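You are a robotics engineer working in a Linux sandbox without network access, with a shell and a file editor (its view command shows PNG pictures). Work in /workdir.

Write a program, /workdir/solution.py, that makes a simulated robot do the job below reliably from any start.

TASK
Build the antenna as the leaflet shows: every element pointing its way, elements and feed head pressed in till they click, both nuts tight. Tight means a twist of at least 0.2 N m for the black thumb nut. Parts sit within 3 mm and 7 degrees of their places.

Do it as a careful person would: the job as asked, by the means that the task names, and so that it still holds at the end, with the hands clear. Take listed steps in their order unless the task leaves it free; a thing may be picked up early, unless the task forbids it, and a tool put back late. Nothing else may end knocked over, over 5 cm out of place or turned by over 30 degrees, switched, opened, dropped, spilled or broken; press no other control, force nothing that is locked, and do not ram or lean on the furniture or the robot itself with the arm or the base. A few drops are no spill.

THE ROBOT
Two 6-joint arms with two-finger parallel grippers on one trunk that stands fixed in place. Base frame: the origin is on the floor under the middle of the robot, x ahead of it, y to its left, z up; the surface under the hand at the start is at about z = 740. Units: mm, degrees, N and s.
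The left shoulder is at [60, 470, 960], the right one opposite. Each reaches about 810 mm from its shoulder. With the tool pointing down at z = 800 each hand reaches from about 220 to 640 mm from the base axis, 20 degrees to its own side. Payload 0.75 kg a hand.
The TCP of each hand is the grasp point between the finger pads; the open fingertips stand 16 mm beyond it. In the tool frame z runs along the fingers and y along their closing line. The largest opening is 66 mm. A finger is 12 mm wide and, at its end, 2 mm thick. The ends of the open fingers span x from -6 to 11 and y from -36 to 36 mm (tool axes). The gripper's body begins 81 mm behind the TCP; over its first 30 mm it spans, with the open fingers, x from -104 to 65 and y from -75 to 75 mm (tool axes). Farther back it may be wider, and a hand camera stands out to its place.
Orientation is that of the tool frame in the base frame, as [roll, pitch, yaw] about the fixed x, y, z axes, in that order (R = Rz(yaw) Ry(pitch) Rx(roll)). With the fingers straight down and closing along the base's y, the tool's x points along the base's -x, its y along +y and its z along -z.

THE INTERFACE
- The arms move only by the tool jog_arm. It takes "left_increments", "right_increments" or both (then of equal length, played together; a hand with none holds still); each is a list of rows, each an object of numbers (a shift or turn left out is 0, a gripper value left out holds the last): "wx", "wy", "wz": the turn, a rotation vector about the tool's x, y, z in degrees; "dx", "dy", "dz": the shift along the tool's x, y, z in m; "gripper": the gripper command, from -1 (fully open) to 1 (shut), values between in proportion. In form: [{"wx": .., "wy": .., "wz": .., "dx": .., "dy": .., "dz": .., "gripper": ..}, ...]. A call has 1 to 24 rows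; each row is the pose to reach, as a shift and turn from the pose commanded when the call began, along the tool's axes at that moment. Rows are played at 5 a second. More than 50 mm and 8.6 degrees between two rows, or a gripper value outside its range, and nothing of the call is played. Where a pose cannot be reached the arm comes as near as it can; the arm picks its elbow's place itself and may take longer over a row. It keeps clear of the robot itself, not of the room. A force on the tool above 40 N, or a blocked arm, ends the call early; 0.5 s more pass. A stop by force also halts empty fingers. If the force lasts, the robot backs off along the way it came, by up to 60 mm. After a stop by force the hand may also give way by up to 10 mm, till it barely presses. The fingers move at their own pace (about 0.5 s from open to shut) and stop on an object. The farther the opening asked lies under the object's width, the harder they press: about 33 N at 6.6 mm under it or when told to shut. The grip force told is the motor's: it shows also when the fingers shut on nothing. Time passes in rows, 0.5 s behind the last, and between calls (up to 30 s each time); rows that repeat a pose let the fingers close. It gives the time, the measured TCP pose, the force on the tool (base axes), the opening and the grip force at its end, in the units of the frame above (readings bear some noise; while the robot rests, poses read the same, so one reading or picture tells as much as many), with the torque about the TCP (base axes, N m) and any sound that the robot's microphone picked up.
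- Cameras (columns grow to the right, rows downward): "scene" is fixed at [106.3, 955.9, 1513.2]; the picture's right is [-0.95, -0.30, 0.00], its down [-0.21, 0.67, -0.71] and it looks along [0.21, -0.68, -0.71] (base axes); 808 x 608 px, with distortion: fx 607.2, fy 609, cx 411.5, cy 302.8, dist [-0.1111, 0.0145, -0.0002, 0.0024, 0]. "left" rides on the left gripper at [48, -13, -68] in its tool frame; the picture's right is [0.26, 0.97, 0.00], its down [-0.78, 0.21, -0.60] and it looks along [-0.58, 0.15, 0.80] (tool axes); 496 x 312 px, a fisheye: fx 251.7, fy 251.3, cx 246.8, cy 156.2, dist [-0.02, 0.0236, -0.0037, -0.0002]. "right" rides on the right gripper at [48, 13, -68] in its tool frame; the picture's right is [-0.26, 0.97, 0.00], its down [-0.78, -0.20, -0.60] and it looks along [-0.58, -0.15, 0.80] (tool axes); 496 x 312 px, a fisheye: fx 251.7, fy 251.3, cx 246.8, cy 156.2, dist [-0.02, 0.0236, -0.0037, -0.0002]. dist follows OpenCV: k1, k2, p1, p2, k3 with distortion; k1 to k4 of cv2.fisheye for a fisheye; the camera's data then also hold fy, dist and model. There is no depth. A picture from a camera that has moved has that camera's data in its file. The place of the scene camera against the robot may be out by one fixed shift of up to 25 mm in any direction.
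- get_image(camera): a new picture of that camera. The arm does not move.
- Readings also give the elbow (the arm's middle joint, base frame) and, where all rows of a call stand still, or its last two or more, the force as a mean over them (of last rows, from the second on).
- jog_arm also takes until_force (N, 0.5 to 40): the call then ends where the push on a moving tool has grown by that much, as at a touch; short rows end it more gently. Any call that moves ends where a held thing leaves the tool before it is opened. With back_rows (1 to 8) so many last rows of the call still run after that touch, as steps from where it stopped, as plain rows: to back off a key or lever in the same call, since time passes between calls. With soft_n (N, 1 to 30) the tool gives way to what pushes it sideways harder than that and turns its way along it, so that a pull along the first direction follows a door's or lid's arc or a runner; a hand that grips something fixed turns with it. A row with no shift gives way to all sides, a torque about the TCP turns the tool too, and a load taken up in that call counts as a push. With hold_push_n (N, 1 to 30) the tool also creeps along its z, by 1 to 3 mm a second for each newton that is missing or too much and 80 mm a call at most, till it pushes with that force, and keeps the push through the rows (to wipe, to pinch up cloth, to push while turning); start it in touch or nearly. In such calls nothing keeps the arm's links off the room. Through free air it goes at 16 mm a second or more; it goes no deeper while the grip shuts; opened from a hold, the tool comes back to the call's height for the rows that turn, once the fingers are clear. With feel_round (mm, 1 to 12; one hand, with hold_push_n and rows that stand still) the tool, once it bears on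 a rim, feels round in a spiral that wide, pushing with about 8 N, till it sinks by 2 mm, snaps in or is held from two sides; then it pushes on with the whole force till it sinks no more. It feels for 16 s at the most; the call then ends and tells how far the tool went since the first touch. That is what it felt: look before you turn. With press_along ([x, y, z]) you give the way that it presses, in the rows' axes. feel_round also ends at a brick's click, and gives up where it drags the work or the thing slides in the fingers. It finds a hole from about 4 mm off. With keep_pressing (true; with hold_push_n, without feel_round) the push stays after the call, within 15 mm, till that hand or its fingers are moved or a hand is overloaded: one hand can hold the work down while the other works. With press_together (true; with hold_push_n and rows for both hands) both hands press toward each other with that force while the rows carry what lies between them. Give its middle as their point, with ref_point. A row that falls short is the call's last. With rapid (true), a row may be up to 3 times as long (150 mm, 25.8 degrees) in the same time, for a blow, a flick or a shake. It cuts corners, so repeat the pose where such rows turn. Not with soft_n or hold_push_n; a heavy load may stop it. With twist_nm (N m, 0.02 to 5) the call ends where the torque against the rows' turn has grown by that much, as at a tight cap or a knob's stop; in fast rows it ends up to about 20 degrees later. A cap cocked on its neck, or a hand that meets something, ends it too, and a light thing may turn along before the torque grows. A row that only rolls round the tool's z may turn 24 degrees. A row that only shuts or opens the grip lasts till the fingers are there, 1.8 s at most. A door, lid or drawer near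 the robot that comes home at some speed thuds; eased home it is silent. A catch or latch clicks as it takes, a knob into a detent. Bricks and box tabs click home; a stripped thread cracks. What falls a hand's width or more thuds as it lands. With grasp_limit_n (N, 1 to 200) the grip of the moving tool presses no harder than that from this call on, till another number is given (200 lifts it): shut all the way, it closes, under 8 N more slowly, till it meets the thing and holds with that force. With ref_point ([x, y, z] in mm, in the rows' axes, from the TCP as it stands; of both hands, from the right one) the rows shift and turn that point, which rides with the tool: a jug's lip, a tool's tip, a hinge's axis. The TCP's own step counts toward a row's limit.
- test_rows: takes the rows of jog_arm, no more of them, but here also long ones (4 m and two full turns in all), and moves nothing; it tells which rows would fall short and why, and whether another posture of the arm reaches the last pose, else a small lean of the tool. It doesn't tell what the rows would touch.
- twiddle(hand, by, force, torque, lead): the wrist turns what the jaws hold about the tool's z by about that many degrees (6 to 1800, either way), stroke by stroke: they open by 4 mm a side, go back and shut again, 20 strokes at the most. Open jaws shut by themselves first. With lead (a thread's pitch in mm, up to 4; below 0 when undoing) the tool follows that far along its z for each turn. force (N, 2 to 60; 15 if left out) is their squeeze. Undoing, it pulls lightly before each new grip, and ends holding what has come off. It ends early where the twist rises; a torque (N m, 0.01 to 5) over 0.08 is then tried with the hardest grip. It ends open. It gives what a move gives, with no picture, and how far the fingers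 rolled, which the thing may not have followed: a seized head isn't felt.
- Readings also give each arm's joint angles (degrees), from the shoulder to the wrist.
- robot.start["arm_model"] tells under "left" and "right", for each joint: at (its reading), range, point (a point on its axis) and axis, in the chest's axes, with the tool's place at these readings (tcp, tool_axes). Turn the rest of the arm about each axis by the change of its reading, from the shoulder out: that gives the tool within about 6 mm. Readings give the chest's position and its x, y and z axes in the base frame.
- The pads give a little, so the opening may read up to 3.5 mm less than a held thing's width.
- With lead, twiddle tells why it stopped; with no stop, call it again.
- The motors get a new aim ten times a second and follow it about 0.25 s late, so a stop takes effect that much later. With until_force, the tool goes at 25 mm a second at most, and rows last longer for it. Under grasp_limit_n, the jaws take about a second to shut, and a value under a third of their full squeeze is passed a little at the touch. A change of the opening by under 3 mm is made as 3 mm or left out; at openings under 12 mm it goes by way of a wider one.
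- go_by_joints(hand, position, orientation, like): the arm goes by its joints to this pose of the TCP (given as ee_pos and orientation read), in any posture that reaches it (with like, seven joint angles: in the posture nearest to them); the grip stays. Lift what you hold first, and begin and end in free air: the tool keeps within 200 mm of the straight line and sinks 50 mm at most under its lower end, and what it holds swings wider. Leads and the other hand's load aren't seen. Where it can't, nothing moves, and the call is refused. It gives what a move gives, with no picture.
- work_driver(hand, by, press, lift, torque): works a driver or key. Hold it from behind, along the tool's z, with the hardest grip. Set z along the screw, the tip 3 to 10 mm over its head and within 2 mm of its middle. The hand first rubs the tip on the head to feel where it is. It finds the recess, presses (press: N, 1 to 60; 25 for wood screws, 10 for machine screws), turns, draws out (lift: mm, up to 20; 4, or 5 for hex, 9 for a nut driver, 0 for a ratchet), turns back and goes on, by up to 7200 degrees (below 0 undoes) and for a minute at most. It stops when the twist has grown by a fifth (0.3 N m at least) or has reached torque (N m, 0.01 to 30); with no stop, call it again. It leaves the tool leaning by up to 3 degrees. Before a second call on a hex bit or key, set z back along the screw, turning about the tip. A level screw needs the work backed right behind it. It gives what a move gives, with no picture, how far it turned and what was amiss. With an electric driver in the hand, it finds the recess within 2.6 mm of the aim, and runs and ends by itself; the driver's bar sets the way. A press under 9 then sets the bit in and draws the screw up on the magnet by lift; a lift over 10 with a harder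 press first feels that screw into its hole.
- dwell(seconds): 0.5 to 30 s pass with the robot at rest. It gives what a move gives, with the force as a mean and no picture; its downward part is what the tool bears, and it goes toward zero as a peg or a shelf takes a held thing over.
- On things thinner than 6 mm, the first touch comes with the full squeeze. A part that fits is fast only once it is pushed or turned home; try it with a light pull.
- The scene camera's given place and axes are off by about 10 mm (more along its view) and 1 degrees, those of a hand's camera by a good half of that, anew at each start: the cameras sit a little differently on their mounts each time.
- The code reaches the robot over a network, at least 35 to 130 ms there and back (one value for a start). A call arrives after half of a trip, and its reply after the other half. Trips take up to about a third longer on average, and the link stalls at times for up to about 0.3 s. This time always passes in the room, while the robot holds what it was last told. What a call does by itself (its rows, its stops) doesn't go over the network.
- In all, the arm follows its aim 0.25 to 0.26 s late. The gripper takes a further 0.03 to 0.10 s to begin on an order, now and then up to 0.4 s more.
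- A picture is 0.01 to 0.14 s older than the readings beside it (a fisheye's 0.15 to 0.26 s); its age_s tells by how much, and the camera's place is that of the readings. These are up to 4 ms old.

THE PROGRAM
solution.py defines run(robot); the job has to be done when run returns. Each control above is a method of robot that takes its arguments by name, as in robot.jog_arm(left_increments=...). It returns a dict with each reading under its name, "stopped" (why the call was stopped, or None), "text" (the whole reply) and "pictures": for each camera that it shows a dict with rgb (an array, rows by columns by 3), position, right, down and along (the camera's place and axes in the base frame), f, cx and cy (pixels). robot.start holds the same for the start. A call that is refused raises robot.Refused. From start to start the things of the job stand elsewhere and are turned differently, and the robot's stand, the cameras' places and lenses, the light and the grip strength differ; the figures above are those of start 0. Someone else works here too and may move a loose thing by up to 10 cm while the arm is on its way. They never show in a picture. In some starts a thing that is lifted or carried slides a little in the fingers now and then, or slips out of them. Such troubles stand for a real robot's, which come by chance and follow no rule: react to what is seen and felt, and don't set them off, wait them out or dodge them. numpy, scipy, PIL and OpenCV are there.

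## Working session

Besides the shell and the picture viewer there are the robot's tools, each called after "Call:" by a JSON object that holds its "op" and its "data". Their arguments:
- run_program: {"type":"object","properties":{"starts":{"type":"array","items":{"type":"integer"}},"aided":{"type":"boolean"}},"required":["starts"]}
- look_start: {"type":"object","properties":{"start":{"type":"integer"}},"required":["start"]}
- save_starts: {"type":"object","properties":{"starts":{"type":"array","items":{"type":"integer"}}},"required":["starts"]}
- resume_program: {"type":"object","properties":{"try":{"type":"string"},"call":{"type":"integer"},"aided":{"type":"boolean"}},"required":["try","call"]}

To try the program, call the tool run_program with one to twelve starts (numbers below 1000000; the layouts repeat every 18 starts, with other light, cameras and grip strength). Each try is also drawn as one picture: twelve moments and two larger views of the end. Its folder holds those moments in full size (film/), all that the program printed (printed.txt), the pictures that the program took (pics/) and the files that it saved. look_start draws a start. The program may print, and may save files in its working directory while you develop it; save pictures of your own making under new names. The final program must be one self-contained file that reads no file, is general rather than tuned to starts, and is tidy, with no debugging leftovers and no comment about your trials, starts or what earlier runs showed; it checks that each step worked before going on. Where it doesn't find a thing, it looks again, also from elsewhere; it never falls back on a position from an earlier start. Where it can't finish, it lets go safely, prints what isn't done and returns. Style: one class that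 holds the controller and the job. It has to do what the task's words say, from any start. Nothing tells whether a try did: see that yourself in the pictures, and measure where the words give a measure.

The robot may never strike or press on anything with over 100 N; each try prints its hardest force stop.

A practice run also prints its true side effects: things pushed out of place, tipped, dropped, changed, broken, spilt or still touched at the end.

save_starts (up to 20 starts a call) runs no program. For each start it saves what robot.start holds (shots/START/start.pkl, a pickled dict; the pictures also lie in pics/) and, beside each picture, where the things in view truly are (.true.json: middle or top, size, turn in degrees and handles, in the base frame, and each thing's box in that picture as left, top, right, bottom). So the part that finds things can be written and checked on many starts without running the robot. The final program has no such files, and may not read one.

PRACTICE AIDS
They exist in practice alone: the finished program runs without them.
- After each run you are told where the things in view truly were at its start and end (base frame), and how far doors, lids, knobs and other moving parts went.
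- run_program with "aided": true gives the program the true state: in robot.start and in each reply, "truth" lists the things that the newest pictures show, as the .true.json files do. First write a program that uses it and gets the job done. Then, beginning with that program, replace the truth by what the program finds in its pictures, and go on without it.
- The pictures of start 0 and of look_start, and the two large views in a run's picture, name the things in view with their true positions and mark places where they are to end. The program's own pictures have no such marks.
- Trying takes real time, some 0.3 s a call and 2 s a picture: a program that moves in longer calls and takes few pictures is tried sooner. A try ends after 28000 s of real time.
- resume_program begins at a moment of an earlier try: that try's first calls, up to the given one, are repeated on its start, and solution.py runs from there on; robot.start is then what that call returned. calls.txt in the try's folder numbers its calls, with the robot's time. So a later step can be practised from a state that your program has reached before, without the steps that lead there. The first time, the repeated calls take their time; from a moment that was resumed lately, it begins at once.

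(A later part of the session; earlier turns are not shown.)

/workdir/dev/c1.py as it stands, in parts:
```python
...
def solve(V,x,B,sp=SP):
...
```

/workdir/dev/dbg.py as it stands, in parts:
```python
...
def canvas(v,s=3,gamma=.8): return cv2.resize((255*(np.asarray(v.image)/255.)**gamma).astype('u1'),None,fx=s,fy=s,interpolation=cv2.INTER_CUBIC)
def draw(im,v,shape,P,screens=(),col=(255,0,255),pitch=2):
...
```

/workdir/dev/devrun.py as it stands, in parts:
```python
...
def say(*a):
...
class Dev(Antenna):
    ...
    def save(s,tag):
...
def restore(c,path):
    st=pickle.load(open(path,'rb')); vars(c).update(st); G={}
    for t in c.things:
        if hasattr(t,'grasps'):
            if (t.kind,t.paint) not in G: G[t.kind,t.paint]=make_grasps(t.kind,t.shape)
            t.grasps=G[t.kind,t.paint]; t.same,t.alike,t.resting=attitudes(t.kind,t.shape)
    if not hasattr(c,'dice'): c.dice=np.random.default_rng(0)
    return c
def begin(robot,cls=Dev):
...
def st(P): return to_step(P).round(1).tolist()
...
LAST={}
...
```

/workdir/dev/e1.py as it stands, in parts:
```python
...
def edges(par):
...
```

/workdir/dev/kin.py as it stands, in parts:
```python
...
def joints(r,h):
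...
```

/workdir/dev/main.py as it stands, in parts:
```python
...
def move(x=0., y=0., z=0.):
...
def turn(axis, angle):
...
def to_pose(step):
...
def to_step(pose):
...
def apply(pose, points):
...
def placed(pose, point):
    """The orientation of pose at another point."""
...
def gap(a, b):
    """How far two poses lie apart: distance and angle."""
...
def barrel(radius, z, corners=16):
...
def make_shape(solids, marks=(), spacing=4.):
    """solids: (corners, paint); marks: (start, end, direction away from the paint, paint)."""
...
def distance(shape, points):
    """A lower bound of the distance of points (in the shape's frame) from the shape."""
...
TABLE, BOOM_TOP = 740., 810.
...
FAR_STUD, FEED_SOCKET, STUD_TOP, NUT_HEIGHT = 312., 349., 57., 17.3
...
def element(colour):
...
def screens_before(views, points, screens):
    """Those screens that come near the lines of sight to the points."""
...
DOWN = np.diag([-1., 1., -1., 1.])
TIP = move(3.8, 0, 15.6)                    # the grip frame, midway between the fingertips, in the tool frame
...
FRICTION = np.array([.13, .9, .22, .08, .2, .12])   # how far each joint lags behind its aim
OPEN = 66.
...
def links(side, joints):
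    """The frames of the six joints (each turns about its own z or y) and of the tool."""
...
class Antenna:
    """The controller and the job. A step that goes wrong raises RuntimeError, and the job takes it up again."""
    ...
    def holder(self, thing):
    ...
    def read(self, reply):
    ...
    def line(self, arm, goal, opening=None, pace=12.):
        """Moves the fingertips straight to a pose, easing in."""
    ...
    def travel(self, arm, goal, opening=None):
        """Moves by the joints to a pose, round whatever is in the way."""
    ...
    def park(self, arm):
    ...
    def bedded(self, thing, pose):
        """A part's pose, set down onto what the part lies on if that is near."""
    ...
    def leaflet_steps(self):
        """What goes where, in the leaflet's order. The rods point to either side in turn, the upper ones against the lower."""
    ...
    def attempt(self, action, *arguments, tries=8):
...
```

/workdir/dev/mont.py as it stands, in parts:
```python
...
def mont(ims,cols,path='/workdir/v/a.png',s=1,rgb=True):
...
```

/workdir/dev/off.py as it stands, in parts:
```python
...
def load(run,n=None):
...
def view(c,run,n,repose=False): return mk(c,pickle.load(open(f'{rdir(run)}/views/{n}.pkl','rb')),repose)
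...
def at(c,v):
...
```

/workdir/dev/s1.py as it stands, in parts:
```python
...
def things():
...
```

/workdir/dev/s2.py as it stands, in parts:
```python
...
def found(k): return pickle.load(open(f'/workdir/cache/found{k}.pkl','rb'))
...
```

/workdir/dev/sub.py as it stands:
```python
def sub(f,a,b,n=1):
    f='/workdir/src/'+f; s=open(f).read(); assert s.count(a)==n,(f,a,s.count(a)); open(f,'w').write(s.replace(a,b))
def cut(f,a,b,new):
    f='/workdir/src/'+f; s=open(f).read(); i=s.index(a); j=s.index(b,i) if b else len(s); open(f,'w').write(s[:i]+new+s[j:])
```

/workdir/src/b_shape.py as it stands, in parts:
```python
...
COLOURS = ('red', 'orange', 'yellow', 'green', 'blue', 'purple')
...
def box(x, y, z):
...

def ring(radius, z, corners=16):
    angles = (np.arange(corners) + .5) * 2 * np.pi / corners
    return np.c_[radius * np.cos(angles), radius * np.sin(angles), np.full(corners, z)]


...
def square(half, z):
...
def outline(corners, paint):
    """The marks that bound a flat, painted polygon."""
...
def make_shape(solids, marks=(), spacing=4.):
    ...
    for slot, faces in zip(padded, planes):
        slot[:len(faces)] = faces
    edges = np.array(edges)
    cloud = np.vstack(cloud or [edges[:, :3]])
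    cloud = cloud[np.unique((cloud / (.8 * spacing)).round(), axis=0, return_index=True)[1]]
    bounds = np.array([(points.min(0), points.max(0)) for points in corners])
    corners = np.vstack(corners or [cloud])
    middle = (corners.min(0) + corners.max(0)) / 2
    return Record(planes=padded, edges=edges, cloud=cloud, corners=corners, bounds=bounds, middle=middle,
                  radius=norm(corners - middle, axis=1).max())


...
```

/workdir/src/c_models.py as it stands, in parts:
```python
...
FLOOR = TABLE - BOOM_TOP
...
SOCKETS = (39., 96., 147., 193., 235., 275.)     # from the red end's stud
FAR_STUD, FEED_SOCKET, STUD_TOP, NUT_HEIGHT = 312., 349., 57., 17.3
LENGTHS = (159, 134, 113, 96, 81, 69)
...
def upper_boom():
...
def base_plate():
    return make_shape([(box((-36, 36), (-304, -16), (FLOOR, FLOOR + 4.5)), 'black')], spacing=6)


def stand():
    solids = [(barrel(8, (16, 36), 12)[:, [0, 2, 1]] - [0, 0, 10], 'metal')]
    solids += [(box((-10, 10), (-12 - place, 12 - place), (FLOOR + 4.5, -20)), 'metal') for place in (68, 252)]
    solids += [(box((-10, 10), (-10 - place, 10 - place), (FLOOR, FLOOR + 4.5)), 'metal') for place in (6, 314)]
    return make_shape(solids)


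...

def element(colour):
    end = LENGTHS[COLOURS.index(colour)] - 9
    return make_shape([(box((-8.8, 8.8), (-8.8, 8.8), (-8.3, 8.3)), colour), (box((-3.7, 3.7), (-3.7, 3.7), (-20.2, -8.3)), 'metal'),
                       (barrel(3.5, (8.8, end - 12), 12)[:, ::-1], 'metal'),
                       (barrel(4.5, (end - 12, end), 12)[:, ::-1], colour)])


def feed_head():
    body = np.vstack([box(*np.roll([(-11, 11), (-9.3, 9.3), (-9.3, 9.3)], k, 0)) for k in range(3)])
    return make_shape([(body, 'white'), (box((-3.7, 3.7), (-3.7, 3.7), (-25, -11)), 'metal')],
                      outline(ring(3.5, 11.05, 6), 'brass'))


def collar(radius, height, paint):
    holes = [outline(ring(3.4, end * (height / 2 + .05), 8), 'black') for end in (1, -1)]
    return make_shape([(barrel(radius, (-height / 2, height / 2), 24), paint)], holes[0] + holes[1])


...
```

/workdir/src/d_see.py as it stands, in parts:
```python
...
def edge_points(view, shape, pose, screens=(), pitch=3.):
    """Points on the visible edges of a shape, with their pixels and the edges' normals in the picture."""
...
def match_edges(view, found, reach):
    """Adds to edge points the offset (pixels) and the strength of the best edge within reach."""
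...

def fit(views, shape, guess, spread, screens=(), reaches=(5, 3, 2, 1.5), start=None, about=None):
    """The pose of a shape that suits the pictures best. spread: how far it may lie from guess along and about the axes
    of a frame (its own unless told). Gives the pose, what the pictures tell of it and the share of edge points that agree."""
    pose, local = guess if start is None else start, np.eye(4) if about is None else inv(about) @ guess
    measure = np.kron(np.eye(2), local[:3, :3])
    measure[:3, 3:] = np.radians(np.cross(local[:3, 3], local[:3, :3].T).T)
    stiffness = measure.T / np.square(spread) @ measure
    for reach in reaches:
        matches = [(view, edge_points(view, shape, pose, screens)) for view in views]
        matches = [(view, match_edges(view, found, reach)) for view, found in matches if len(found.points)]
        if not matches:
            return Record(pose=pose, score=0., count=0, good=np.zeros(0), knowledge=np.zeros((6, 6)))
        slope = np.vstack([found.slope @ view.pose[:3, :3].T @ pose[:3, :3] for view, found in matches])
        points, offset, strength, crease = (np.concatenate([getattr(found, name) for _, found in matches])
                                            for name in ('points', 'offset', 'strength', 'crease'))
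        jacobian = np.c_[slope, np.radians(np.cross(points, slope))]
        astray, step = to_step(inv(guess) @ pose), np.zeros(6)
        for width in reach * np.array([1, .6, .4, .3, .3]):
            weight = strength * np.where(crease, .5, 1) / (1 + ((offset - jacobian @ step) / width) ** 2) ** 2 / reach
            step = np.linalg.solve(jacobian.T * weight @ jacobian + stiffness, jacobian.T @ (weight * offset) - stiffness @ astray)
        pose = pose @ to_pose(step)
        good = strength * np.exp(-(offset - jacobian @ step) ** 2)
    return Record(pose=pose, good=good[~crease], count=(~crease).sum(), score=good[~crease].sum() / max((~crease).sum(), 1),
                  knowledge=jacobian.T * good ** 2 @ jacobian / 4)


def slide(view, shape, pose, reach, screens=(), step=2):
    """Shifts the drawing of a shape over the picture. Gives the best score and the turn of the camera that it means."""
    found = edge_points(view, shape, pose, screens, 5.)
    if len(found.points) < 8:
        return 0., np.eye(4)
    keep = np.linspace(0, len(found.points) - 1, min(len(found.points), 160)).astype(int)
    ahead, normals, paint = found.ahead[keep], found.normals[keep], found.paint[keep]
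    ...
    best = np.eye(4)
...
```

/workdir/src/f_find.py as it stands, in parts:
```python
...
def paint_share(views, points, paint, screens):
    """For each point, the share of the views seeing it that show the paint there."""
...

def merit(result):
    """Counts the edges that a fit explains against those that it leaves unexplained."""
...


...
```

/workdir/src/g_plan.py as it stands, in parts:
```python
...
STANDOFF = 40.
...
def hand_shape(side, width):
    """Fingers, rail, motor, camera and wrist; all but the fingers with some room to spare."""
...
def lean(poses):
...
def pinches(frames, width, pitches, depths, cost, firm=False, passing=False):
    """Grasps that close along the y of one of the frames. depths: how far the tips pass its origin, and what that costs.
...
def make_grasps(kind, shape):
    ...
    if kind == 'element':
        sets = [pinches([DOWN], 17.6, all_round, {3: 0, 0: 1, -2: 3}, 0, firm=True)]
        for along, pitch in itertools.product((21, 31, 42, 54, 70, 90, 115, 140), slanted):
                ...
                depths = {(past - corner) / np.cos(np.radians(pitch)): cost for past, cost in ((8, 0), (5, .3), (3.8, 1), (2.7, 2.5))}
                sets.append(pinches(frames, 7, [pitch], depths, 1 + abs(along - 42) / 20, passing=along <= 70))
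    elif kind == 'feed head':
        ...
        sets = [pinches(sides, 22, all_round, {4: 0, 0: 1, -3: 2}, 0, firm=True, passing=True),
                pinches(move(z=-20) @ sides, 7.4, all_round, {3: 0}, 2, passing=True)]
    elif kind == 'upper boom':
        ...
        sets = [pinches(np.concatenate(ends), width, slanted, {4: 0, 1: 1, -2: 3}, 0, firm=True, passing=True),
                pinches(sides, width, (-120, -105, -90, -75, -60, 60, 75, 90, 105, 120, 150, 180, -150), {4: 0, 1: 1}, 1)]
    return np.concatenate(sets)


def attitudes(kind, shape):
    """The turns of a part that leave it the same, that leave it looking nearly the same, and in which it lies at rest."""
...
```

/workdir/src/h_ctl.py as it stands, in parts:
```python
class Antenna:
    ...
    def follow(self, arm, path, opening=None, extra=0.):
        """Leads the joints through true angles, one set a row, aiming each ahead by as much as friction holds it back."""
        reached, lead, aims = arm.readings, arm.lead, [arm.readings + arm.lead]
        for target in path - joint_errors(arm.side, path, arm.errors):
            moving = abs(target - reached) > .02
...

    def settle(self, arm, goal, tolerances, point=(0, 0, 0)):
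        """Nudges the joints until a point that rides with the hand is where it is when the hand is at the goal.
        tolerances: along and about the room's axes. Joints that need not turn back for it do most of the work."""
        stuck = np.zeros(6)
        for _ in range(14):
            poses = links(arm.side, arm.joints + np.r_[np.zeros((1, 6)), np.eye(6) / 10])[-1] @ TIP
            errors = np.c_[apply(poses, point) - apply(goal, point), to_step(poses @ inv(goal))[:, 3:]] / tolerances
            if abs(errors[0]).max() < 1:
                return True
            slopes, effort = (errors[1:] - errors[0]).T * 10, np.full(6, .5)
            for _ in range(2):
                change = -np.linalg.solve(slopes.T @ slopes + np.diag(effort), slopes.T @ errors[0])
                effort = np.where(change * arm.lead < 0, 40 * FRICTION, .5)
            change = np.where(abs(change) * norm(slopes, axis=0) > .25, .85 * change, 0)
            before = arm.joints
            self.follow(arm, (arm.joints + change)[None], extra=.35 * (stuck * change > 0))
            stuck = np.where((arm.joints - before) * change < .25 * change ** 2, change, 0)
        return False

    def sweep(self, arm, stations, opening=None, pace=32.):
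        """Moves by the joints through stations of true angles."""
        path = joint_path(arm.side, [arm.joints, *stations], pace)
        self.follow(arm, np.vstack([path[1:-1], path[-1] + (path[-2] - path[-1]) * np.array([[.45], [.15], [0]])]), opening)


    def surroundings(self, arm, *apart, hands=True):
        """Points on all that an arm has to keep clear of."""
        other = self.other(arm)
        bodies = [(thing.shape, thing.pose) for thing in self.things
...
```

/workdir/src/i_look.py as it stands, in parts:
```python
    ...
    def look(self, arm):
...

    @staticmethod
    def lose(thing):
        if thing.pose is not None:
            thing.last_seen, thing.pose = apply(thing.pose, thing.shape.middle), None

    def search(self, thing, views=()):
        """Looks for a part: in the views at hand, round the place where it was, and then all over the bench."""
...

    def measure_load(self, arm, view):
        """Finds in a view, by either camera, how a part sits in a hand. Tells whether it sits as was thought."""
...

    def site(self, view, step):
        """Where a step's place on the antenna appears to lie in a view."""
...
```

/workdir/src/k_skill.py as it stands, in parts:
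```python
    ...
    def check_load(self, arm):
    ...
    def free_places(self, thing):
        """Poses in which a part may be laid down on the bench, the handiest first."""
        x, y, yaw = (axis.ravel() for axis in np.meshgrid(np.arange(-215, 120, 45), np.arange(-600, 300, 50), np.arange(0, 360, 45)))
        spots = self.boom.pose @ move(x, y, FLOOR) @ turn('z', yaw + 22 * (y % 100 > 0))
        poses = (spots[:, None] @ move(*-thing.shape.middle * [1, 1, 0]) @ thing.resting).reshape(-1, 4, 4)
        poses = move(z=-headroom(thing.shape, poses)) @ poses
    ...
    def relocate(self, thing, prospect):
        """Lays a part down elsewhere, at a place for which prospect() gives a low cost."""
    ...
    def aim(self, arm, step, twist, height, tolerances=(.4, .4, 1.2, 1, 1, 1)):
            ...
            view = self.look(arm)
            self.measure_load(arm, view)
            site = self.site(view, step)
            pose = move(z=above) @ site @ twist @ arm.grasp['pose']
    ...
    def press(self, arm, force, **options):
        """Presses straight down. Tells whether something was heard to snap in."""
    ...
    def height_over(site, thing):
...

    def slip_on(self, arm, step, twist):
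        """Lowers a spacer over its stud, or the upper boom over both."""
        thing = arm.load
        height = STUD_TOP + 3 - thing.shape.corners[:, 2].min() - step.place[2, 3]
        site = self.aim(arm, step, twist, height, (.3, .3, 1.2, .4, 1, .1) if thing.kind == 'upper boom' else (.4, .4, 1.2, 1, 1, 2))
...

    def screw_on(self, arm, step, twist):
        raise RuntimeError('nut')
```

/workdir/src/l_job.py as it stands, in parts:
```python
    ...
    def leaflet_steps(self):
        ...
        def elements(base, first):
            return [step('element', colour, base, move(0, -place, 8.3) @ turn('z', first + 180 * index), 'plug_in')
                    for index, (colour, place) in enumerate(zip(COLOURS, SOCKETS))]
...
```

```bash
cd /workdir/dev; export OMP_NUM_THREADS=1 OPENBLAS_NUM_THREADS=1; python3 - <<'E'
from sub import *
sub('c_models.py',"box((-36, 36), (-304, -16), (FLOOR, FLOOR + 4.5)), 'black')], spacing=6)","box((-35, 35), (-312, -12), (FLOOR, FLOOR + 8)), 'black')], spacing=6)")
sub('c_models.py',"(box((-10, 10), (-12 - place, 12 - place), (FLOOR + 4.5, -20)), 'metal')","(box((-12, 12), (-12 - place, 12 - place), (FLOOR + 8, -20)), 'metal')")
sub('c_models.py',"(box((-10, 10), (-10 - place, 10 - place), (FLOOR, FLOOR + 4.5)), 'metal') for place in (6, 314)]","(box((-10, 10), (-10 - place, 10 - place), (FLOOR, FLOOR + 5)), 'metal') for place in (2, 322)]")
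sub('c_models.py',"(box((-8.8, 8.8), (-8.8, 8.8), (-8.3, 8.3)), colour), (box((-3.7, 3.7), (-3.7, 3.7), (-20.2, -8.3)), 'metal')","(box((-8.8, 8.8), (-8.8, 8.8), (-8, 8)), colour), (box((-3.7, 3.7), (-3.7, 3.7), (-20, -8)), 'metal')")
sub('c_models.py',"NUT_HEIGHT = 312., 349., 57., 17.3","NUT_HEIGHT = 312., 349., 57., 17.")
sub('l_job.py',"move(0, -place, 8.3)","move(0, -place, 8)")
# patches for paint scoring
sub('b_shape.py',"    return Record(planes=padded,","""    patches = [(points.mean(0) + .7 * (points[::len(points) // 9 * 2 + 1] - points.mean(0)), paint) for points, paint in solids]
    return Record(patches=patches, planes=padded,""")
cut('d_see.py',"def fit(views","def slide(",'''def fit(views, shape, guess, spread, screens=(), reaches=(5, 3, 2, 1.5), start=None, about=None):
    """The pose of a shape that suits the pictures best. spread: how far it may lie from guess along and about the axes
    of a frame (its own unless told). Gives the pose, what the pictures tell of it and the share of edge points that agree.
    Blur makes painted and bare things look fatter or thinner than they are; that is fitted along with the pose."""
    pose, local = guess if start is None else start, np.eye(4) if about is None else inv(about) @ guess
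    measure = np.eye(8)
    measure[:6, :6] = np.kron(np.eye(2), local[:3, :3])
    measure[:3, 3:6] = np.radians(np.cross(local[:3, 3], local[:3, :3].T).T)
    stiffness = measure.T / np.square([*spread, .4, .4]) @ measure
    for reach in reaches:
        matches = [(view, edge_points(view, shape, pose, screens)) for view in views]
        matches = [(view, match_edges(view, found, reach)) for view, found in matches if len(found.points)]
        if not matches:
            return Record(pose=pose, score=0., count=0, good=np.zeros(0), knowledge=np.zeros((6, 6)))
        slope = np.vstack([found.slope @ view.pose[:3, :3].T @ pose[:3, :3] for view, found in matches])
        points, offset, strength, crease, paint = (np.concatenate([getattr(found, name) for _, found in matches])
                                                   for name in ('points', 'offset', 'strength', 'crease', 'paint'))
        jacobian = np.c_[slope, np.radians(np.cross(points, slope)), paint.any(1), ~paint.any(1) & ~crease]
        astray, step = np.r_[to_step(inv(guess) @ pose), 0, 0], np.zeros(8)
        for width in reach * np.array([1, .6, .4, .3, .3]):
            weight = strength * np.where(crease, .5, 1) / (1 + ((offset - jacobian @ step) / width) ** 2) ** 2 / reach
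            step = np.linalg.solve(jacobian.T * weight @ jacobian + stiffness, jacobian.T @ (weight * offset) - stiffness @ astray)
        pose = pose @ to_pose(step[:6])
        good = strength * np.exp(-(offset - jacobian @ step) ** 2)
    return Record(pose=pose, good=good[~crease], count=(~crease).sum(), score=good[~crease].sum() / max((~crease).sum(), 1),
                  knowledge=(jacobian.T * good ** 2 @ jacobian)[:6, :6] / 4)


''')
cut('h_ctl.py',"        reached, lead, aims = arm.readings","        for target in path","        reached, lead, aims = arm.readings, np.clip(arm.lead, -FRICTION, FRICTION), [arm.readings + arm.lead]\n")
cut('h_ctl.py',"    def settle(","    def sweep(",'''    def settle(self, arm, goal, tolerances, point=(0, 0, 0)):
        """Nudges the joints until a point that rides with the hand is where it is when the hand is at the goal.
        tolerances: along and about the room's axes. Joints that need not turn back for it do most of the work.
        Where the hand meets something, it gives up and takes back the nudges that went into pressing."""
        stuck, owed, best, idle = np.zeros(6), np.zeros(6), np.inf, 0
        for _ in range(14):
            poses = links(arm.side, arm.joints + np.r_[np.zeros((1, 6)), np.eye(6) / 10])[-1] @ TIP
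            errors = np.c_[apply(poses, point) - apply(goal, point), to_step(poses @ inv(goal))[:, 3:]] / tolerances
            if abs(errors[0]).max() < 1:
                return True
            idle = idle + 1 if abs(norm(errors[0]) - best) < .15 * best else 0
            best = best if idle else norm(errors[0])
            if idle > 2:
                break
            slopes, effort = (errors[1:] - errors[0]).T * 10, np.full(6, .5)
            for _ in range(2):
                change = -np.linalg.solve(slopes.T @ slopes + np.diag(effort), slopes.T @ errors[0])
                effort = np.where(change * arm.lead < 0, 40 * FRICTION, .5)
            change = np.where(abs(change) * norm(slopes, axis=0) > .25, .85 * change, 0)
            before, extra = arm.joints, .3 * (stuck * change > 0)
            self.follow(arm, (arm.joints + change)[None], extra=extra)
            stuck = np.where((arm.joints - before) * change < .25 * change ** 2, change, 0)
            owed = np.where((stuck != 0) | (change == 0), owed + stuck + extra * arm.lead, 0)
        arm.lead = arm.lead + owed
        self.follow(arm, arm.joints[None])
        return False

''')
E
python3 build.py; cat build.py
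```

```text
import glob
src=''.join(open(f).read() for f in sorted(glob.glob('/workdir/src/[a-z]_*.py')))
open('/workdir/dev/main.py','w').write(src)
```

```bash
cd /workdir/dev; export OMP_NUM_THREADS=1 OPENBLAS_NUM_THREADS=1; python3 - <<'E'
from sub import *
cut('i_look.py',"    def measure_load(","    def site(",'''    def fit_load(self, arm, view):
        """The best fit, in a view by either camera, of the part in a hand. It may have slid or swung between the pads."""
        thing, own = arm.load, view.side == arm.side
        screens = self.screens(thing) + [(hand_shape(arm.side, round(arm.opening)), arm.pose, .5)] * (not own)
        shape, spread = thing.shape, [2, .5, 1.2, 1, 3, 1] if own else [2, 1.2, 1.2, 5, 4, .25]
        if own and thing.kind == 'element':     # seen from within its plane, the bare rod misleads as to its slope
            shape, spread[4] = Record(**{**vars(shape), 'edges': shape.edges[shape.edges[:, 19] != 2]}), .7

        def best_of(poses):
            near = screens_before([view], apply(poses, shape.cloud[::9]).reshape(-1, 3), screens)
            return max((fit([view], shape, guess, spread, near, (8, 5, 3, 2, 1.5), about=arm.pose)
                        for pose in poses for guess in pose @ thing.alike[:1 if own else None]), key=merit)
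        kept = best_of(thing.pose[None])
        if kept.score > .5:
            return kept
        slipped = best_of(slipped_poses(view, thing, arm.pose @ move(z=-4), screens))
        return slipped if merit(slipped) > merit(kept) + 2 + .05 * kept.count else kept

    def measure_load(self, arm, view):
        """Finds how a part sits in a hand. Tells whether it sits as was thought."""
        thing, before, result = arm.load, arm.load.pose, self.fit_load(arm, view)
        if result.score < .35:
            self.examine(arm)
            return False
        thing.pose, arm.grasp['pose'] = result.pose, inv(result.pose) @ arm.pose
        far, turned = gap(before, result.pose)
        return far < 6 and turned < 12

    def examine(self, arm):
        """Shows a held part from its side to the other hand's camera. If that does not help, it is laid down to be sought."""
        thing, other = arm.load, self.other(arm)
        self.park(other)
        pose = move(360, 50 * arm.side, TABLE + 215) @ turn('x', -30 * arm.side) @ DOWN
        self.travel(arm, pose)
        self.check_load(arm)
        aim = apply(other.mount, (0, -50, 170))
        self.travel(other, placed(turn('x', 50 * arm.side) @ DOWN, pose[:3, 3]) @ move(*-aim), OPEN)
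        result = self.fit_load(arm, self.look(other))
        self.park(other)
        if result.score > .35:
            thing.pose, arm.grasp['pose'] = result.pose, inv(result.pose) @ arm.pose
        else:
            self.relocate(thing, lambda: 0.)
            self.lose(thing)
            raise RuntimeError(f'the {thing.paint} {thing.kind} did not show in the {arm.name} hand')

''')
sub('f_find.py',"def merit(result):",'''def slipped_poses(view, thing, pinch, screens, count=6):
    """The poses, of those into which a part can slide or swing in a pinch, that suit the paints in a view best."""
    angle, x, z = (axis.ravel() for axis in np.meshgrid(range(-90, 91, 5), range(-21, 22, 3), range(-9, 10, 3)))
    poses = pinch @ turn('y', angle) @ move(x, 0, z) @ inv(pinch) @ thing.pose
    scores = -abs(angle) / 400 - np.hypot(x, z) / 150 - 9 * (distance(thing.shape, apply(inv(poses), pinch[:3, 3])) > 2)
    for points, paint in thing.shape.patches:
        scores += paint_share([view], apply(poses, points), paint, screens).mean(1) * (.5 if paint == 'metal' else 1)
    best = []
    for _ in range(count):
        best.append(scores.argmax())
        scores[(abs(angle - angle[best[-1]]) < 8) & (np.hypot(x - x[best[-1]], z - z[best[-1]]) < 5)] = -9
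    return poses[best]


def merit(result):''')
sub('k_skill.py',"""            self.measure_load(arm, view)
            site =""","""            if not self.measure_load(arm, view):
                raise RuntimeError(f'the {thing.paint} {thing.kind} has shifted in the {arm.name} hand')
            site =""")
sub('k_skill.py',"@ thing.resting).reshape","@ attitudes).reshape")
sub('k_skill.py',"""        x, y, yaw = (axis.ravel() for axis in np.meshgrid(np.arange(-215""","""        attitudes = thing.alike if self.holder(thing) else thing.resting
        x, y, yaw = (axis.ravel() for axis in np.meshgrid(np.arange(-215""")
sub('k_skill.py',"attitudes","ways",2)
sub('k_skill.py',"height = STUD_TOP + 3 - thing.shape.corners[:, 2].min() - step.place[2, 3]","height = self.over_stud(step, thing)")
sub('k_skill.py',"    def slip_on(",'''    @staticmethod
    def over_stud(step, thing):
        """The height above its place at which a part just clears the stud."""
        return BOOM_TOP + STUD_TOP + 3 - thing.shape.corners[:, 2].min() - (step.base.pose @ step.place)[2, 3]

    def slip_on(''')
sub('g_plan.py',"""{4: 0, 1: 1}, 1)]
""","""{4: 0, 1: 1}, 1)]
        if kind == 'nut':       # held on the wrist's axis, it can be turned by the wrist alone
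            sets[0]['pose'], sets[0]['cost'] = sets[0]['pose'] @ move(TIP[0, 3]), sets[0]['cost'] + lean(sets[0]['pose']) / 2
""")
E
python3 build.py; python3 - <<'E'
from off import *
c=load('016'); c.things[2].shape
def refresh(c):
    n=Antenna.__new__(Antenna)
    for t in c.things:
        if t.kind=='element': t.shape=element(t.paint)
refresh(c)
t=c.things[6]
for n in (74,75):
    v=view(c,'016',n); at(c,v); a=c.arms[0]; a.pose,a.opening=v.arms[0]; a.load=t
    t0=time.time(); r=c.fit_load(a,v); print(n,r.score,r.count,st(inv(a.pose)@r.pose@inv(t.pose)@a.pose),time.time()-t0)
t=c.things[4]
for n,k in ((67,0),(68,1),(69,0),(70,0)):
    v=view(c,'016',n); at(c,v); a=c.arms[k]; a.pose,a.opening=v.arms[k]; a.load=t
    t0=time.time(); r=c.fit_load(a,v); print(n,r.score,r.count,st(inv(t.pose)@r.pose),time.time()-t0)
E
```

```text
74 0.5876096870286505 87 [4.5, 2.4, -1.6, -86.2, 47.8, 28.1] 0.45066022872924805
75 0.3790294362244453 71 [-2.9, 1.7, -6.0, -91.0, 47.4, 24.3] 0.4101414680480957
67 0.6143449348640583 114 [-0.4, -4.5, -1.7, -1.5, -0.4, 4.3] 0.029641151428222656
68 0.5045718980452059 60 [2.3, 1.5, -1.0, -0.5, -0.9, -1.6] 0.059552669525146484
69 0.72804314638548 23 [-2.7, -0.0, -5.8, 0.1, 0.0, 0.1] 0.3356039524078369
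70 0.6465399077061225 23 [-0.0, -0.1, 0.1, 0.0, -0.1, 0.0] 0.006957054138183594
```

```bash
cd /workdir/dev; export OMP_NUM_THREADS=1 OPENBLAS_NUM_THREADS=1; python3 - <<'E'
from off import *
c=load('016')
for t in c.things:
    if t.kind=='element': t.shape=element(t.paint)
t=c.things[4]; ims=[]
v=view(c,'016',69); at(c,v); a=c.arms[0]; a.pose,a.opening=v.arms[0]; a.load=t
LAST['fits']=[]; r=c.fit_load(a,v); k=LAST['fits'][0]; print(k.score,k.count,st(inv(t.pose)@k.pose))
for P in (t.pose,k.pose,r.pose):
    im=canvas(v,5); draw(im,v,t.shape,P,[],pitch=2); ims.append(im[:640,950:1450])
mont(ims,3)
E
```

```text
0.3310478153209739 27 [-0.7, 0.2, -0.3, -0.0, 0.2, 0.1]
```

View /workdir/v/a.png

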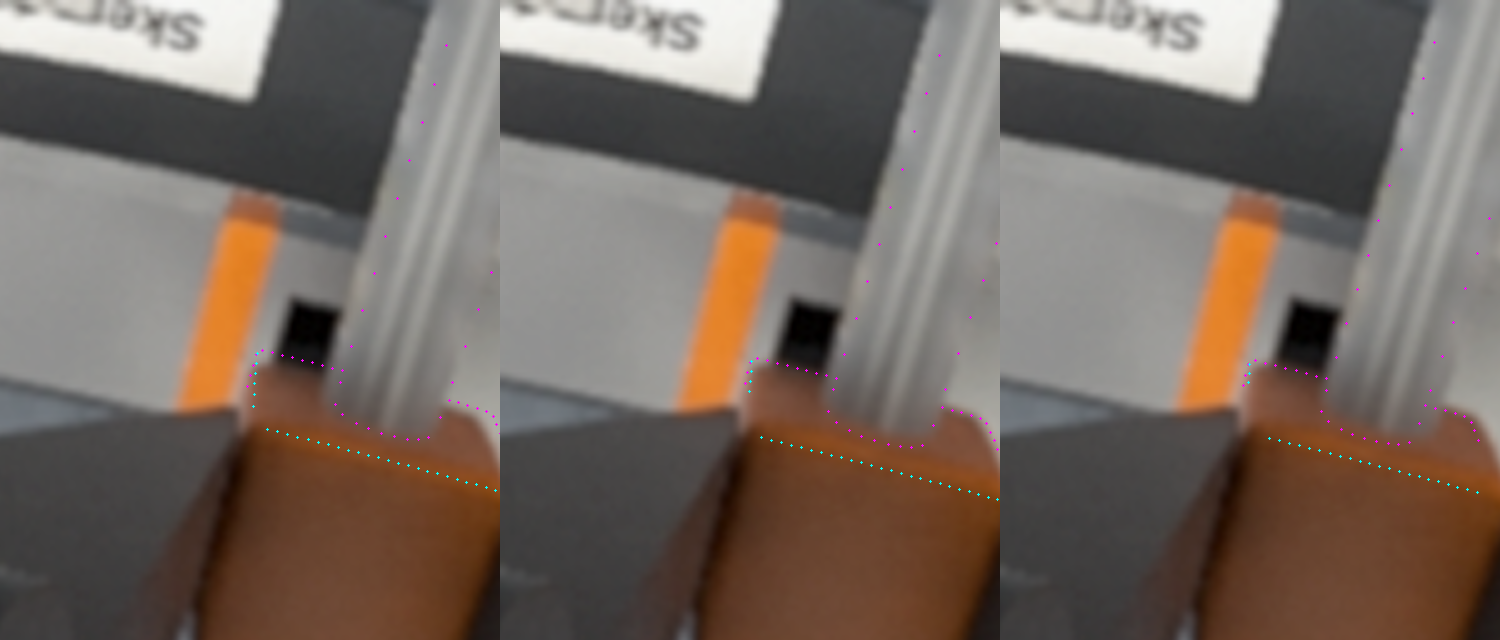

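```bash
cd /workdir/dev; export OMP_NUM_THREADS=1 OPENBLAS_NUM_THREADS=1; python3 - <<'E'
from off import *
c=load('016')
def el(colour,b,rod=False,h=9):
    end = LENGTHS[COLOURS.index(colour)] - 9
    body=np.vstack([box(*[(-s+b*(i!=k),s-b*(i!=k)) for i,s in enumerate((h,h,8))]) for k in range(3)])
    sh=make_shape([(body, colour), (box((-3.7, 3.7), (-3.7, 3.7), (-20, -8)), 'metal'),(barrel(3.5, (8.8, end - 12), 12)[:, ::-1], 'metal'),(barrel(4.5, (end - 12, end), 12)[:, ::-1], colour)])
    if not rod: sh.edges=sh.edges[sh.edges[:,19]!=2]
    return sh
for n,k in ((62,3),(69,4)):
  t=c.things[k]; v=view(c,'016',n); at(c,v); a=c.arms[0]; a.pose,a.opening=v.arms[0]
  print(n,a.opening,st(inv(a.pose)@t.pose))
  for b in (.01,.6,1,1.5):
   for rod in (0,1):
    sh=el(t.paint,b,rod); out=[]
    for sp in ([2,.5,1.2,1,.7,1],[6,.5,6,1,.7,1]):
        r=fit([v],sh,t.pose,sp,[],(8,5,3,2,1.5),about=a.pose); out+=['%.2f/%d'%(r.score,r.count),st(inv(t.pose)@r.pose)]
    print(b,rod,*out)
ims=[]
for n,k in ((62,3),(69,4)):
  t=c.things[k]; v=view(c,'016',n); at(c,v); a=c.arms[0]; a.pose,a.opening=v.arms[0]; sh=el(t.paint,1,1)
  r=fit([v],sh,t.pose,[2,.5,1.2,1,.7,1],[],(8,5,3,2,1.5),about=a.pose)
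  im=canvas(v,5,.6); draw(im,v,sh,r.pose,[],pitch=2); ims.append(im[:900,1000:1700])
mont(ims,2)
E
```

```text
62 16.9 [0.1, -0.0, -1.4, -0.0, 149.8, 0.0]
0.01 0 0.66/29 [-0.0, -0.2, -0.4, 0.1, -0.0, -0.1] 0.71/29 [-0.3, 0.0, -1.5, -0.0, -0.0, -0.2]
0.01 1 0.54/74 [0.1, 0.3, 0.2, -0.0, 0.0, -0.6] 0.65/68 [1.0, -0.1, 3.6, 0.0, -0.0, -1.1]
0.6 0 0.72/29 [-0.1, -0.1, -0.2, 0.0, -0.0, -0.1] 0.79/29 [-0.4, 0.1, -1.2, -0.1, -0.0, -0.2]
0.6 1 0.54/72 [0.0, 0.2, 0.3, -0.0, 0.0, -0.5] 0.62/72 [0.8, -0.1, 3.4, 0.0, -0.0, -1.0]
1 0 0.83/25 [-0.2, -0.0, -0.1, -0.0, -0.0, -0.1] 0.83/26 [-0.3, 0.1, -0.6, -0.1, -0.0, -0.2]
1 1 0.53/70 [-0.1, 0.1, 0.1, 0.0, 0.0, -0.4] 0.63/71 [0.8, -0.2, 3.6, 0.1, -0.0, -1.0]
1.5 0 0.79/28 [-0.3, 0.0, 0.1, -0.0, -0.0, -0.2] 0.79/28 [-0.3, 0.0, 0.0, -0.0, -0.0, -0.2]
1.5 1 0.55/72 [-0.3, 0.1, 0.1, 0.0, 0.0, -0.4] 0.57/68 [0.2, 0.0, 1.8, 0.0, 0.0, -0.6]
69 16.9 [-0.2, 0.0, -4.3, -180.0, -0.0, 0.0]
0.01 0 0.35/29 [0.9, -0.0, -0.2, 0.1, 0.0, 0.1] 0.71/23 [-2.9, -0.0, -6.3, 0.1, 0.0, 0.1]
0.01 1 0.41/50 [0.8, 0.1, -0.3, 0.0, 0.1, 0.5] 0.61/47 [-2.9, 0.2, -6.4, -0.0, 0.1, 0.6]
0.6 0 0.38/29 [0.6, -0.0, -0.1, 0.1, 0.0, 0.1] 0.66/24 [-2.1, -0.1, -4.5, 0.0, 0.0, 0.1]
0.6 1 0.43/50 [0.5, 0.1, -0.2, 0.0, 0.1, 0.5] 0.56/48 [-1.9, -0.3, -3.9, 0.2, 0.0, -0.1]
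1 0 0.47/26 [0.0, 0.2, -0.5, 0.0, 0.0, 0.1] 0.74/22 [-1.8, -0.0, -3.5, 0.1, 0.0, 0.1]
1 1 0.47/47 [0.2, 0.1, -0.2, 0.0, 0.0, 0.5] 0.62/46 [-1.5, -0.3, -3.0, 0.1, 0.0, 0.2]
1.5 0 0.67/23 [-0.0, -0.0, -0.1, 0.1, 0.0, 0.1] 0.76/21 [-1.1, 0.0, -2.0, 0.1, 0.0, 0.1]
1.5 1 0.63/45 [-0.0, -0.0, -0.1, 0.0, 0.1, 0.7] 0.63/43 [-1.0, -0.1, -1.8, 0.1, 0.0, 0.2]
```

View /workdir/v/a.png

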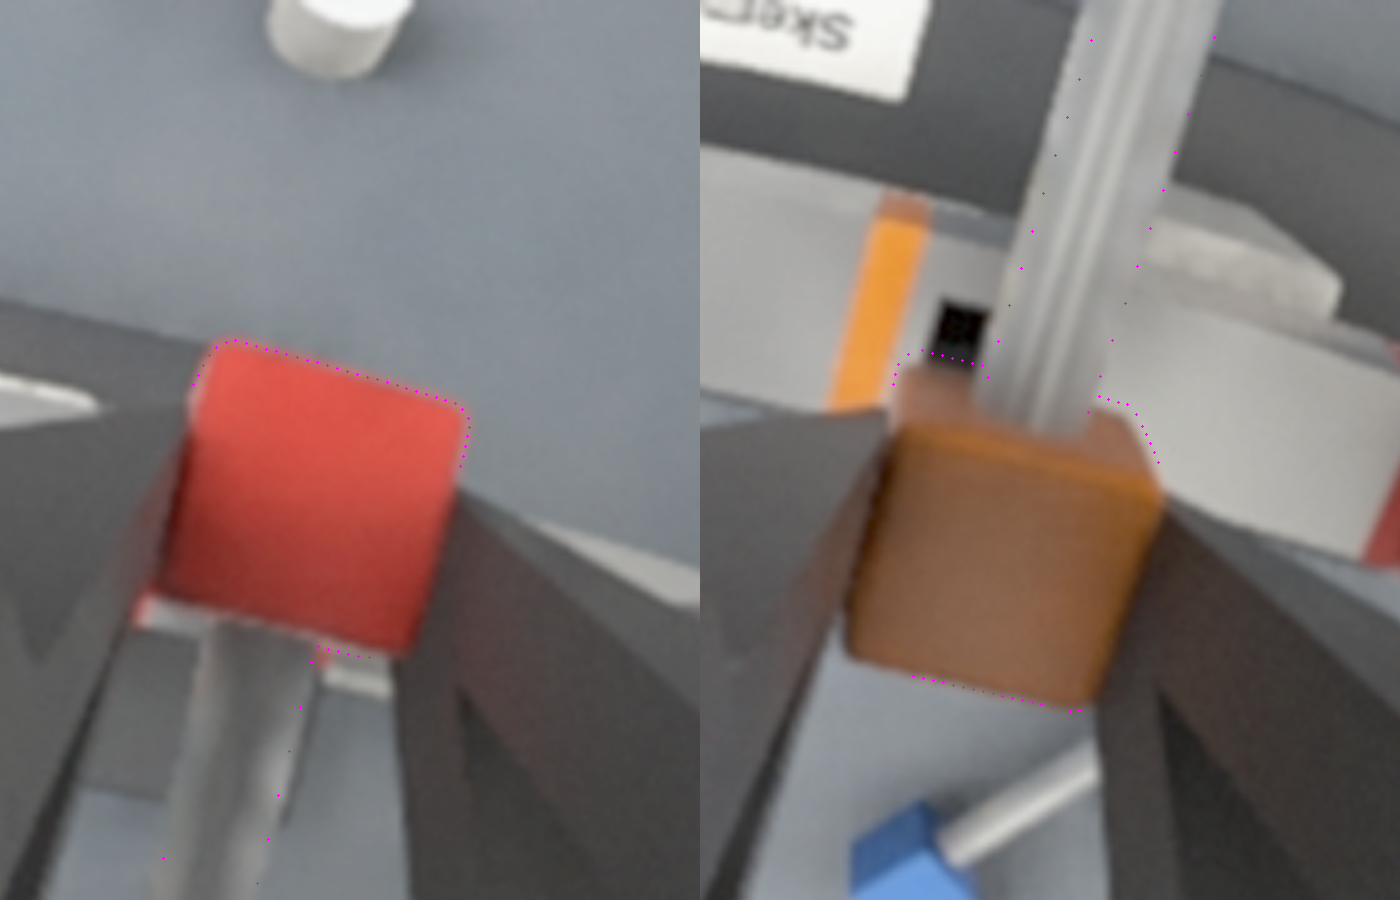

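```bash
cd /workdir/dev; export OMP_NUM_THREADS=1 OPENBLAS_NUM_THREADS=1; python3 - <<'E'
from off import *
c=load('016')
def el(colour,b=1.4,r=3.5,cap=4.5,peg=3.7,cl=12,de=0,pl=20):
    end = LENGTHS[COLOURS.index(colour)] - 9+de
    body=np.vstack([box(*[(-s+b*(i!=k),s-b*(i!=k)) for i,s in enumerate((9,9,8))]) for k in range(3)])
    return make_shape([(body, colour), (box((-peg, peg), (-peg, peg), (-pl, -8)), 'metal'),(barrel(r, (8.8, end - cl), 12)[:, ::-1], 'metal'),(barrel(cap, (end - cl, end), 12)[:, ::-1], colour)])
cases=[]
for n,k,own in ((60,3,0),(61,3,0),(62,3,1),(65,4,0),(66,4,0),(67,4,0),(68,4,0),(69,4,1),(72,6,0),(73,6,0)):
    v=view(c,'016',n); at(c,v); t=c.things[k]; scr=c.screens(t)+[(hand_shape(a.side,round(o)),P,.5) for a,(P,o) in zip(c.arms,v.arms) if a.side!=v.side]
    scr=screens_before([v],apply(t.pose,t.shape.cloud),scr)
    r=fit([v],el(t.paint),t.pose,[3,3,1,4,4,4] if not own else [1,.5,1,1,1,1],scr,(8,5,3,2,1.5)); cases.append((v,t.paint,r.pose,scr))
base={}
for key,vals in dict(r=(3.5,3.75,4,4.25),cap=(4.25,4.5,4.75,5),peg=(3.5,3.7,3.9,4.1),cl=(10,11,12,13),de=(-1,0,1),pl=(19,20,21),b=(1,1.4,1.8)).items():
    res=[]
    for x in vals:
        sc=[fit([v],el(p,**{**base,key:x}),P,[1]*6,scr,(3,2,1.5)).score for v,p,P,scr in cases]; res.append(np.mean(sc))
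    base[key]=vals[int(np.argmax(res))]; print(key,vals,np.round(res,3))
E
```

```text
r (3.5, 3.75, 4, 4.25) [0.77 0.81 0.84 0.8 ]
cap (4.25, 4.5, 4.75, 5) [0.84 0.84 0.84 0.84]
peg (3.5, 3.7, 3.9, 4.1) [0.82 0.84 0.85 0.85]
cl (10, 11, 12, 13) [0.85 0.85 0.85 0.85]
de (-1, 0, 1) [0.85 0.85 0.85]
pl (19, 20, 21) [0.85 0.85 0.85]
b (1, 1.4, 1.8) [0.84 0.85 0.84]
```

```bash
cd /workdir/dev; export OMP_NUM_THREADS=1 OPENBLAS_NUM_THREADS=1; python3 - <<'E'
from sub import *
cut('c_models.py',"def element(","def collar(",'''def element(colour):
    end = LENGTHS[COLOURS.index(colour)] - 9
    return make_shape([(bevelled((9, 9, 8), 1.4), colour), (box((-3.9, 3.9), (-3.9, 3.9), (-20, -8)), 'metal'),
                       (barrel(4, (9, end - 12), 12)[:, ::-1], 'metal'), (barrel(4.7, (end - 12, end), 12)[:, ::-1], colour)])


def feed_head():
    return make_shape([(bevelled((11, 11, 11), 1.7), 'white'), (box((-3.9, 3.9), (-3.9, 3.9), (-25, -11)), 'metal')],
                      outline(ring(3.5, 11.05, 6), 'brass'))


''')
sub('b_shape.py',"def ring(",'''def bevelled(halves, bevel):
    return np.vstack([box(*np.outer(halves - bevel * (1 - axis), (-1, 1))) for axis in np.eye(3)])


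def ring(''')
sub('g_plan.py',"pinches([DOWN], 17.6,","pinches([DOWN], 18,")
sub('g_plan.py',"pinches(frames, 7, [pitch]","pinches(frames, 8, [pitch]")
sub('g_plan.py',"@ sides, 7.4, all_round","@ sides, 8, all_round")
sub('b_shape.py',"points[::len(points) // 9 * 2 + 1]","points[::len(points) // 12 * 2 + 1]")
cut('k_skill.py',"    def screw_on(",None,'''    def screw_on(self, arm, step, twist):
        raise RuntimeError('nut')
''')
E
python3 build.py
cat >> devrun.py <<'E'
def refresh(c):
    for t in c.things:
        if t.kind=='element': t.shape=element(t.paint)
        if t.kind=='feed head': t.shape=feed_head()
        if t.kind=='nut': t.shape=collar(12.8, NUT_HEIGHT, 'black')
        if t.kind=='stand': t.shape=stand()
        if t.kind=='base plate': t.shape=base_plate()
        if t.kind=='spacer': t.shape=collar(10,20,t.paint)
        if t.kind=='upper boom': t.shape=upper_boom()
E
sed -i 's/vars(c).update(st); G={}/vars(c).update(st); G={}; refresh(c)/' devrun.py
cat > t5.py <<'E'
from devrun import *
def nut(c):
    r=c.robot.get_image(camera='scene'); return [(x['centre'],x['yaw'],x['tilt']) for x in r.get('truth',[]) if 'nut' in x['name']]
def screw(s,arm,step,twist):
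    thing=arm.load; height=s.over_stud(step,thing)
    site=s.aim(arm,step,twist,height)
    s.press(arm,6,feel_round=2); say(nut(s)); s.look(arm)
    for k in range(8):
        r=s.read(s.robot.twiddle(hand=arm.name,by=720,force=20,torque=.3,lead=1.))
        say('h %.1f'%s.height_over(site,thing),r['t'],arm.opening,nut(s),r[arm.name+'_moment'],r[arm.name+'_contact_force'],arm.joints.round(1)); s.look(arm)
        if 'twist' in r['text'] or 'tight' in r['text']: break
    arm.load=None; arm.lead=np.zeros(6); s.line(arm,arm.pose@move(z=-STANDOFF))
Dev.screw_on=screw
def run(robot):
    c,resumed=begin(robot)
    try:
        c.steps=c.leaflet_steps()
        for t in c.things:
            if t.loose and t.pose is not None: t.pose=c.bedded(t,t.pose)
        for i,step in enumerate(c.steps[6:11]):
            c.attempt(c.mount,step,tries=3); c.save(f'step {i} {step.paint} {step.kind}')
        for a in c.arms: c.park(a)
    except Exception: say(traceback.format_exc())
E
echo /workdir/runs/013_start0/ck/190.pkl > resume.txt; python3 p1.py
```

```text
red element2 [543. 363.] 0.7s n193 cost 23.7 l w8 p[31, 5, 0] z[0.0, 1.0, -0.0] y[0.0, -0.0, -1.0] r w8 p[51, -1, 5] z[-0.5, -0.2, 0.8] y[0.0, -1.0, -0.3] l w18 p[0, 0, 0] z[-0.5, 0.0, -0.9] y[0.0, 1.0, 0.0]
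red element3 [ 527. -267.] 0.3s n73 cost 16.2 r w8 p[54, 4, 1] z[0.0, 1.0, 0.3] y[0.0, -0.3, 1.0] l w18 p[0, 0, 0] z[-0.5, 0.0, -0.9] y[0.0, 1.0, 0.0]
orange element4 [636. 232.] 0.3s n173 cost 22.9 l w8 p[53, 4, 0] z[-0.3, 1.0, -0.0] y[0.0, -0.0, -1.0] r w8 p[31, -7, 4] z[0.0, -0.9, 0.5] y[0.0, 0.5, 0.9] l w18 p[0, 0, -3] z[0.0, 0.0, -1.0] y[0.0, -1.0, 0.0]
orange element5 [463. -78.] 0.1s n2 cost 16.5 r w8 p[37, 0, -5] z[-0.7, 0.0, -0.7] y[0.0, -1.0, -0.0] l w18 p[0, 0, 0] z[0.5, 0.0, -0.9] y[0.0, -1.0, 0.0]
yellow element6 [502.  72.] 0.8s n83 cost 28.4 l w8 p[30, 2, 1] z[-0.3, 0.9, 0.3] y[0.0, -0.3, 1.0] r w8 p[70, -8, 2] z[0.0, -1.0, 0.3] y[0.0, -0.3, -1.0] l w18 p[0, 0, -3] z[0.0, 0.0, -1.0] y[0.0, -1.0, 0.0]
yellow element7 [219. 414.] 0.3s n131 cost 22.8 l w8 p[20, 3, 0] z[-0.3, 1.0, -0.0] y[0.0, 0.0, 1.0] r w8 p[54, -7, 4] z[0.0, -0.9, 0.5] y[0.0, -0.5, -0.9] l w18 p[0, 0, -3] z[0.0, 0.0, -1.0] y[0.0, -1.0, 0.0]
green element8 [373. 631.] 0.3s n154 cost 21.8 l w8 p[31, 5, 0] z[0.0, 1.0, -0.0] y[0.0, -0.0, -1.0] r w8 p[54, -7, 4] z[0.0, -0.9, 0.5] y[0.0, -0.5, -0.9] l w18 p[0, 0, -3] z[0.0, 0.0, -1.0] y[0.0, -1.0, 0.0]
green element9 [472.   2.] 0.0s n1 cost 11.3 r w8 p[41, 4, 0] z[-0.3, 1.0, -0.0] y[0.0, 0.0, 1.0] l w18 p[0, 0, -3] z[0.0, 0.0, -1.0] y[0.0, -1.0, 0.0]
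blue element10 [564. 292.] 0.2s n57 cost 22.1 l w8 p[31, 4, 1] z[0.0, 1.0, 0.3] y[0.0, 0.3, -1.0] r w8 p[54, -8, 2] z[0.0, -1.0, 0.3] y[0.0, -0.3, -1.0] l w18 p[0, 0, -3] z[0.0, 0.0, -1.0] y[0.0, -1.0, 0.0]
blue element11 [ 325. -141.] 0.2s n61 cost 12.4 r w8 p[42, 4, 0] z[0.0, 1.0, -0.0] y[0.0, 0.0, 1.0] l w18 p[1, 0, -3] z[0.3, 0.0, -1.0] y[0.0, 1.0, 0.0]
purple element12 [273. 595.] 0.1s n69 cost 24.6 l w8 p[32, 4, 0] z[0.3, 1.0, -0.0] y[0.0, -0.0, -1.0] r w8 p[51, 0, 6] z[-0.5, 0.0, 0.9] y[0.0, -1.0, 0.0] l w18 p[0, 0, 0] z[-0.5, 0.0, -0.9] y[0.0, 1.0, 0.0]
purple element13 [599.  47.] 0.0s n0 cost 70.0
brass spacer14 [257. 645.] 0.3s n0 cost 2.3 l w20 p[-1, -1, -4] z[-0.2, -0.2, -1.0] y[-0.7, 0.7, 0.0]
white spacer15 [352. 327.] 0.2s n0 cost 0.9 l w20 p[0, 0, -4] z[0.0, 0.0, -1.0] y[0.5, 0.9, 0.0]
many upper boom16 [268. 348.] 0.0s n0 cost 0.9 l w20 p[0, -174, -16] z[0.0, 0.0, -1.0] y[1.0, 0.0, 0.0]
black nut17 [ 263. -161.] 0.2s n0 cost 23.5 l w25 p[3, -5, -2] z[0.2, -0.4, -0.9] y[-0.9, -0.5, 0.0]
black nut18 [ 399. -212.] 0.8s n296 cost 70.0
white feed head19 [358. 150.] 0.4s n150 cost 14.3 l w8 p[0, -3, -19] z[-0.0, -1.0, 0.3] y[-1.0, 0.0, 0.0] r w22 p[2, 0, -3] z[0.5, 0.0, -0.9] y[0.0, 1.0, 0.0]
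```

Call:
{"op": "resume_program", "data": {"try": "013_start0", "call": 190, "aided": true}}

```text
start 0: the program ran to its end; ended at 518 s after 114 calls; force stops 0; side effects: none; picture: runs/018_start0/film.png
truly, at the start (base frame, mm): upper boom middle [268.0, 174.0, 758.0], turned -90.0 degrees; red antenna element middle [568.0, 428.0, 747.0], turned 74.0 degrees; red antenna element middle [595.0, -278.0, 747.0], turned -4.0 degrees; orange antenna element middle [579.0, 236.0, 747.0], turned 180.0 degrees; orange antenna element middle [404.0, -77.0, 761.0], turned 89.0 degrees; yellow antenna element middle [206.0, 367.0, 747.0], turned -98.0 degrees; yellow antenna element middle [494.0, 118.0, 752.0], turned -75.0 degrees; green antenna element middle [369.0, 593.0, 747.0], turned -87.0 degrees; green antenna element middle [431.0, -7.0, 747.0], turned -158.0 degrees; blue antenna element middle [543.0, 315.0, 747.0], turned 141.0 degrees; blue antenna element middle [315.0, -173.0, 747.0], turned -91.0 degrees; purple antenna element middle [248.0, 598.0, 748.0], turned -170.0 degrees; purple antenna element middle [589.0, 21.0, 748.0], turned -87.0 degrees; brass spacer middle [258.0, 646.0, 750.0], turned -179.0 degrees; white spacer middle [352.0, 327.0, 750.0], turned 5.0 degrees; black thumb nut middle [260.0, -161.0, 756.0], turned 130.0 degrees
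truly, at the end (base frame, mm): upper boom middle [268.0, 174.0, 758.0], turned -90.0 degrees; red antenna element middle [568.0, 428.0, 747.0], turned 74.0 degrees; red antenna element middle [595.0, -278.0, 747.0], turned -4.0 degrees; orange antenna element middle [579.0, 236.0, 747.0], turned 180.0 degrees; orange antenna element middle [404.0, -77.0, 761.0], turned 89.0 degrees; yellow antenna element middle [206.0, 367.0, 747.0], turned -98.0 degrees; yellow antenna element middle [494.0, 118.0, 752.0], turned -75.0 degrees; green antenna element middle [369.0, 593.0, 747.0], turned -87.0 degrees; green antenna element middle [431.0, -7.0, 747.0], turned -158.0 degrees; blue antenna element middle [543.0, 315.0, 747.0], turned 141.0 degrees; blue antenna element middle [315.0, -173.0, 747.0], turned -91.0 degrees; purple antenna element middle [247.0, 598.0, 748.0], turned -170.0 degrees; purple antenna element middle [589.0, 21.0, 748.0], turned -87.0 degrees; brass spacer middle [450.0, 364.0, 820.0], turned 66.0 degrees; white spacer middle [450.0, 52.0, 820.0], turned 140.0 degrees; black thumb nut middle [260.0, -161.0, 756.0], turned 130.0 degrees
```

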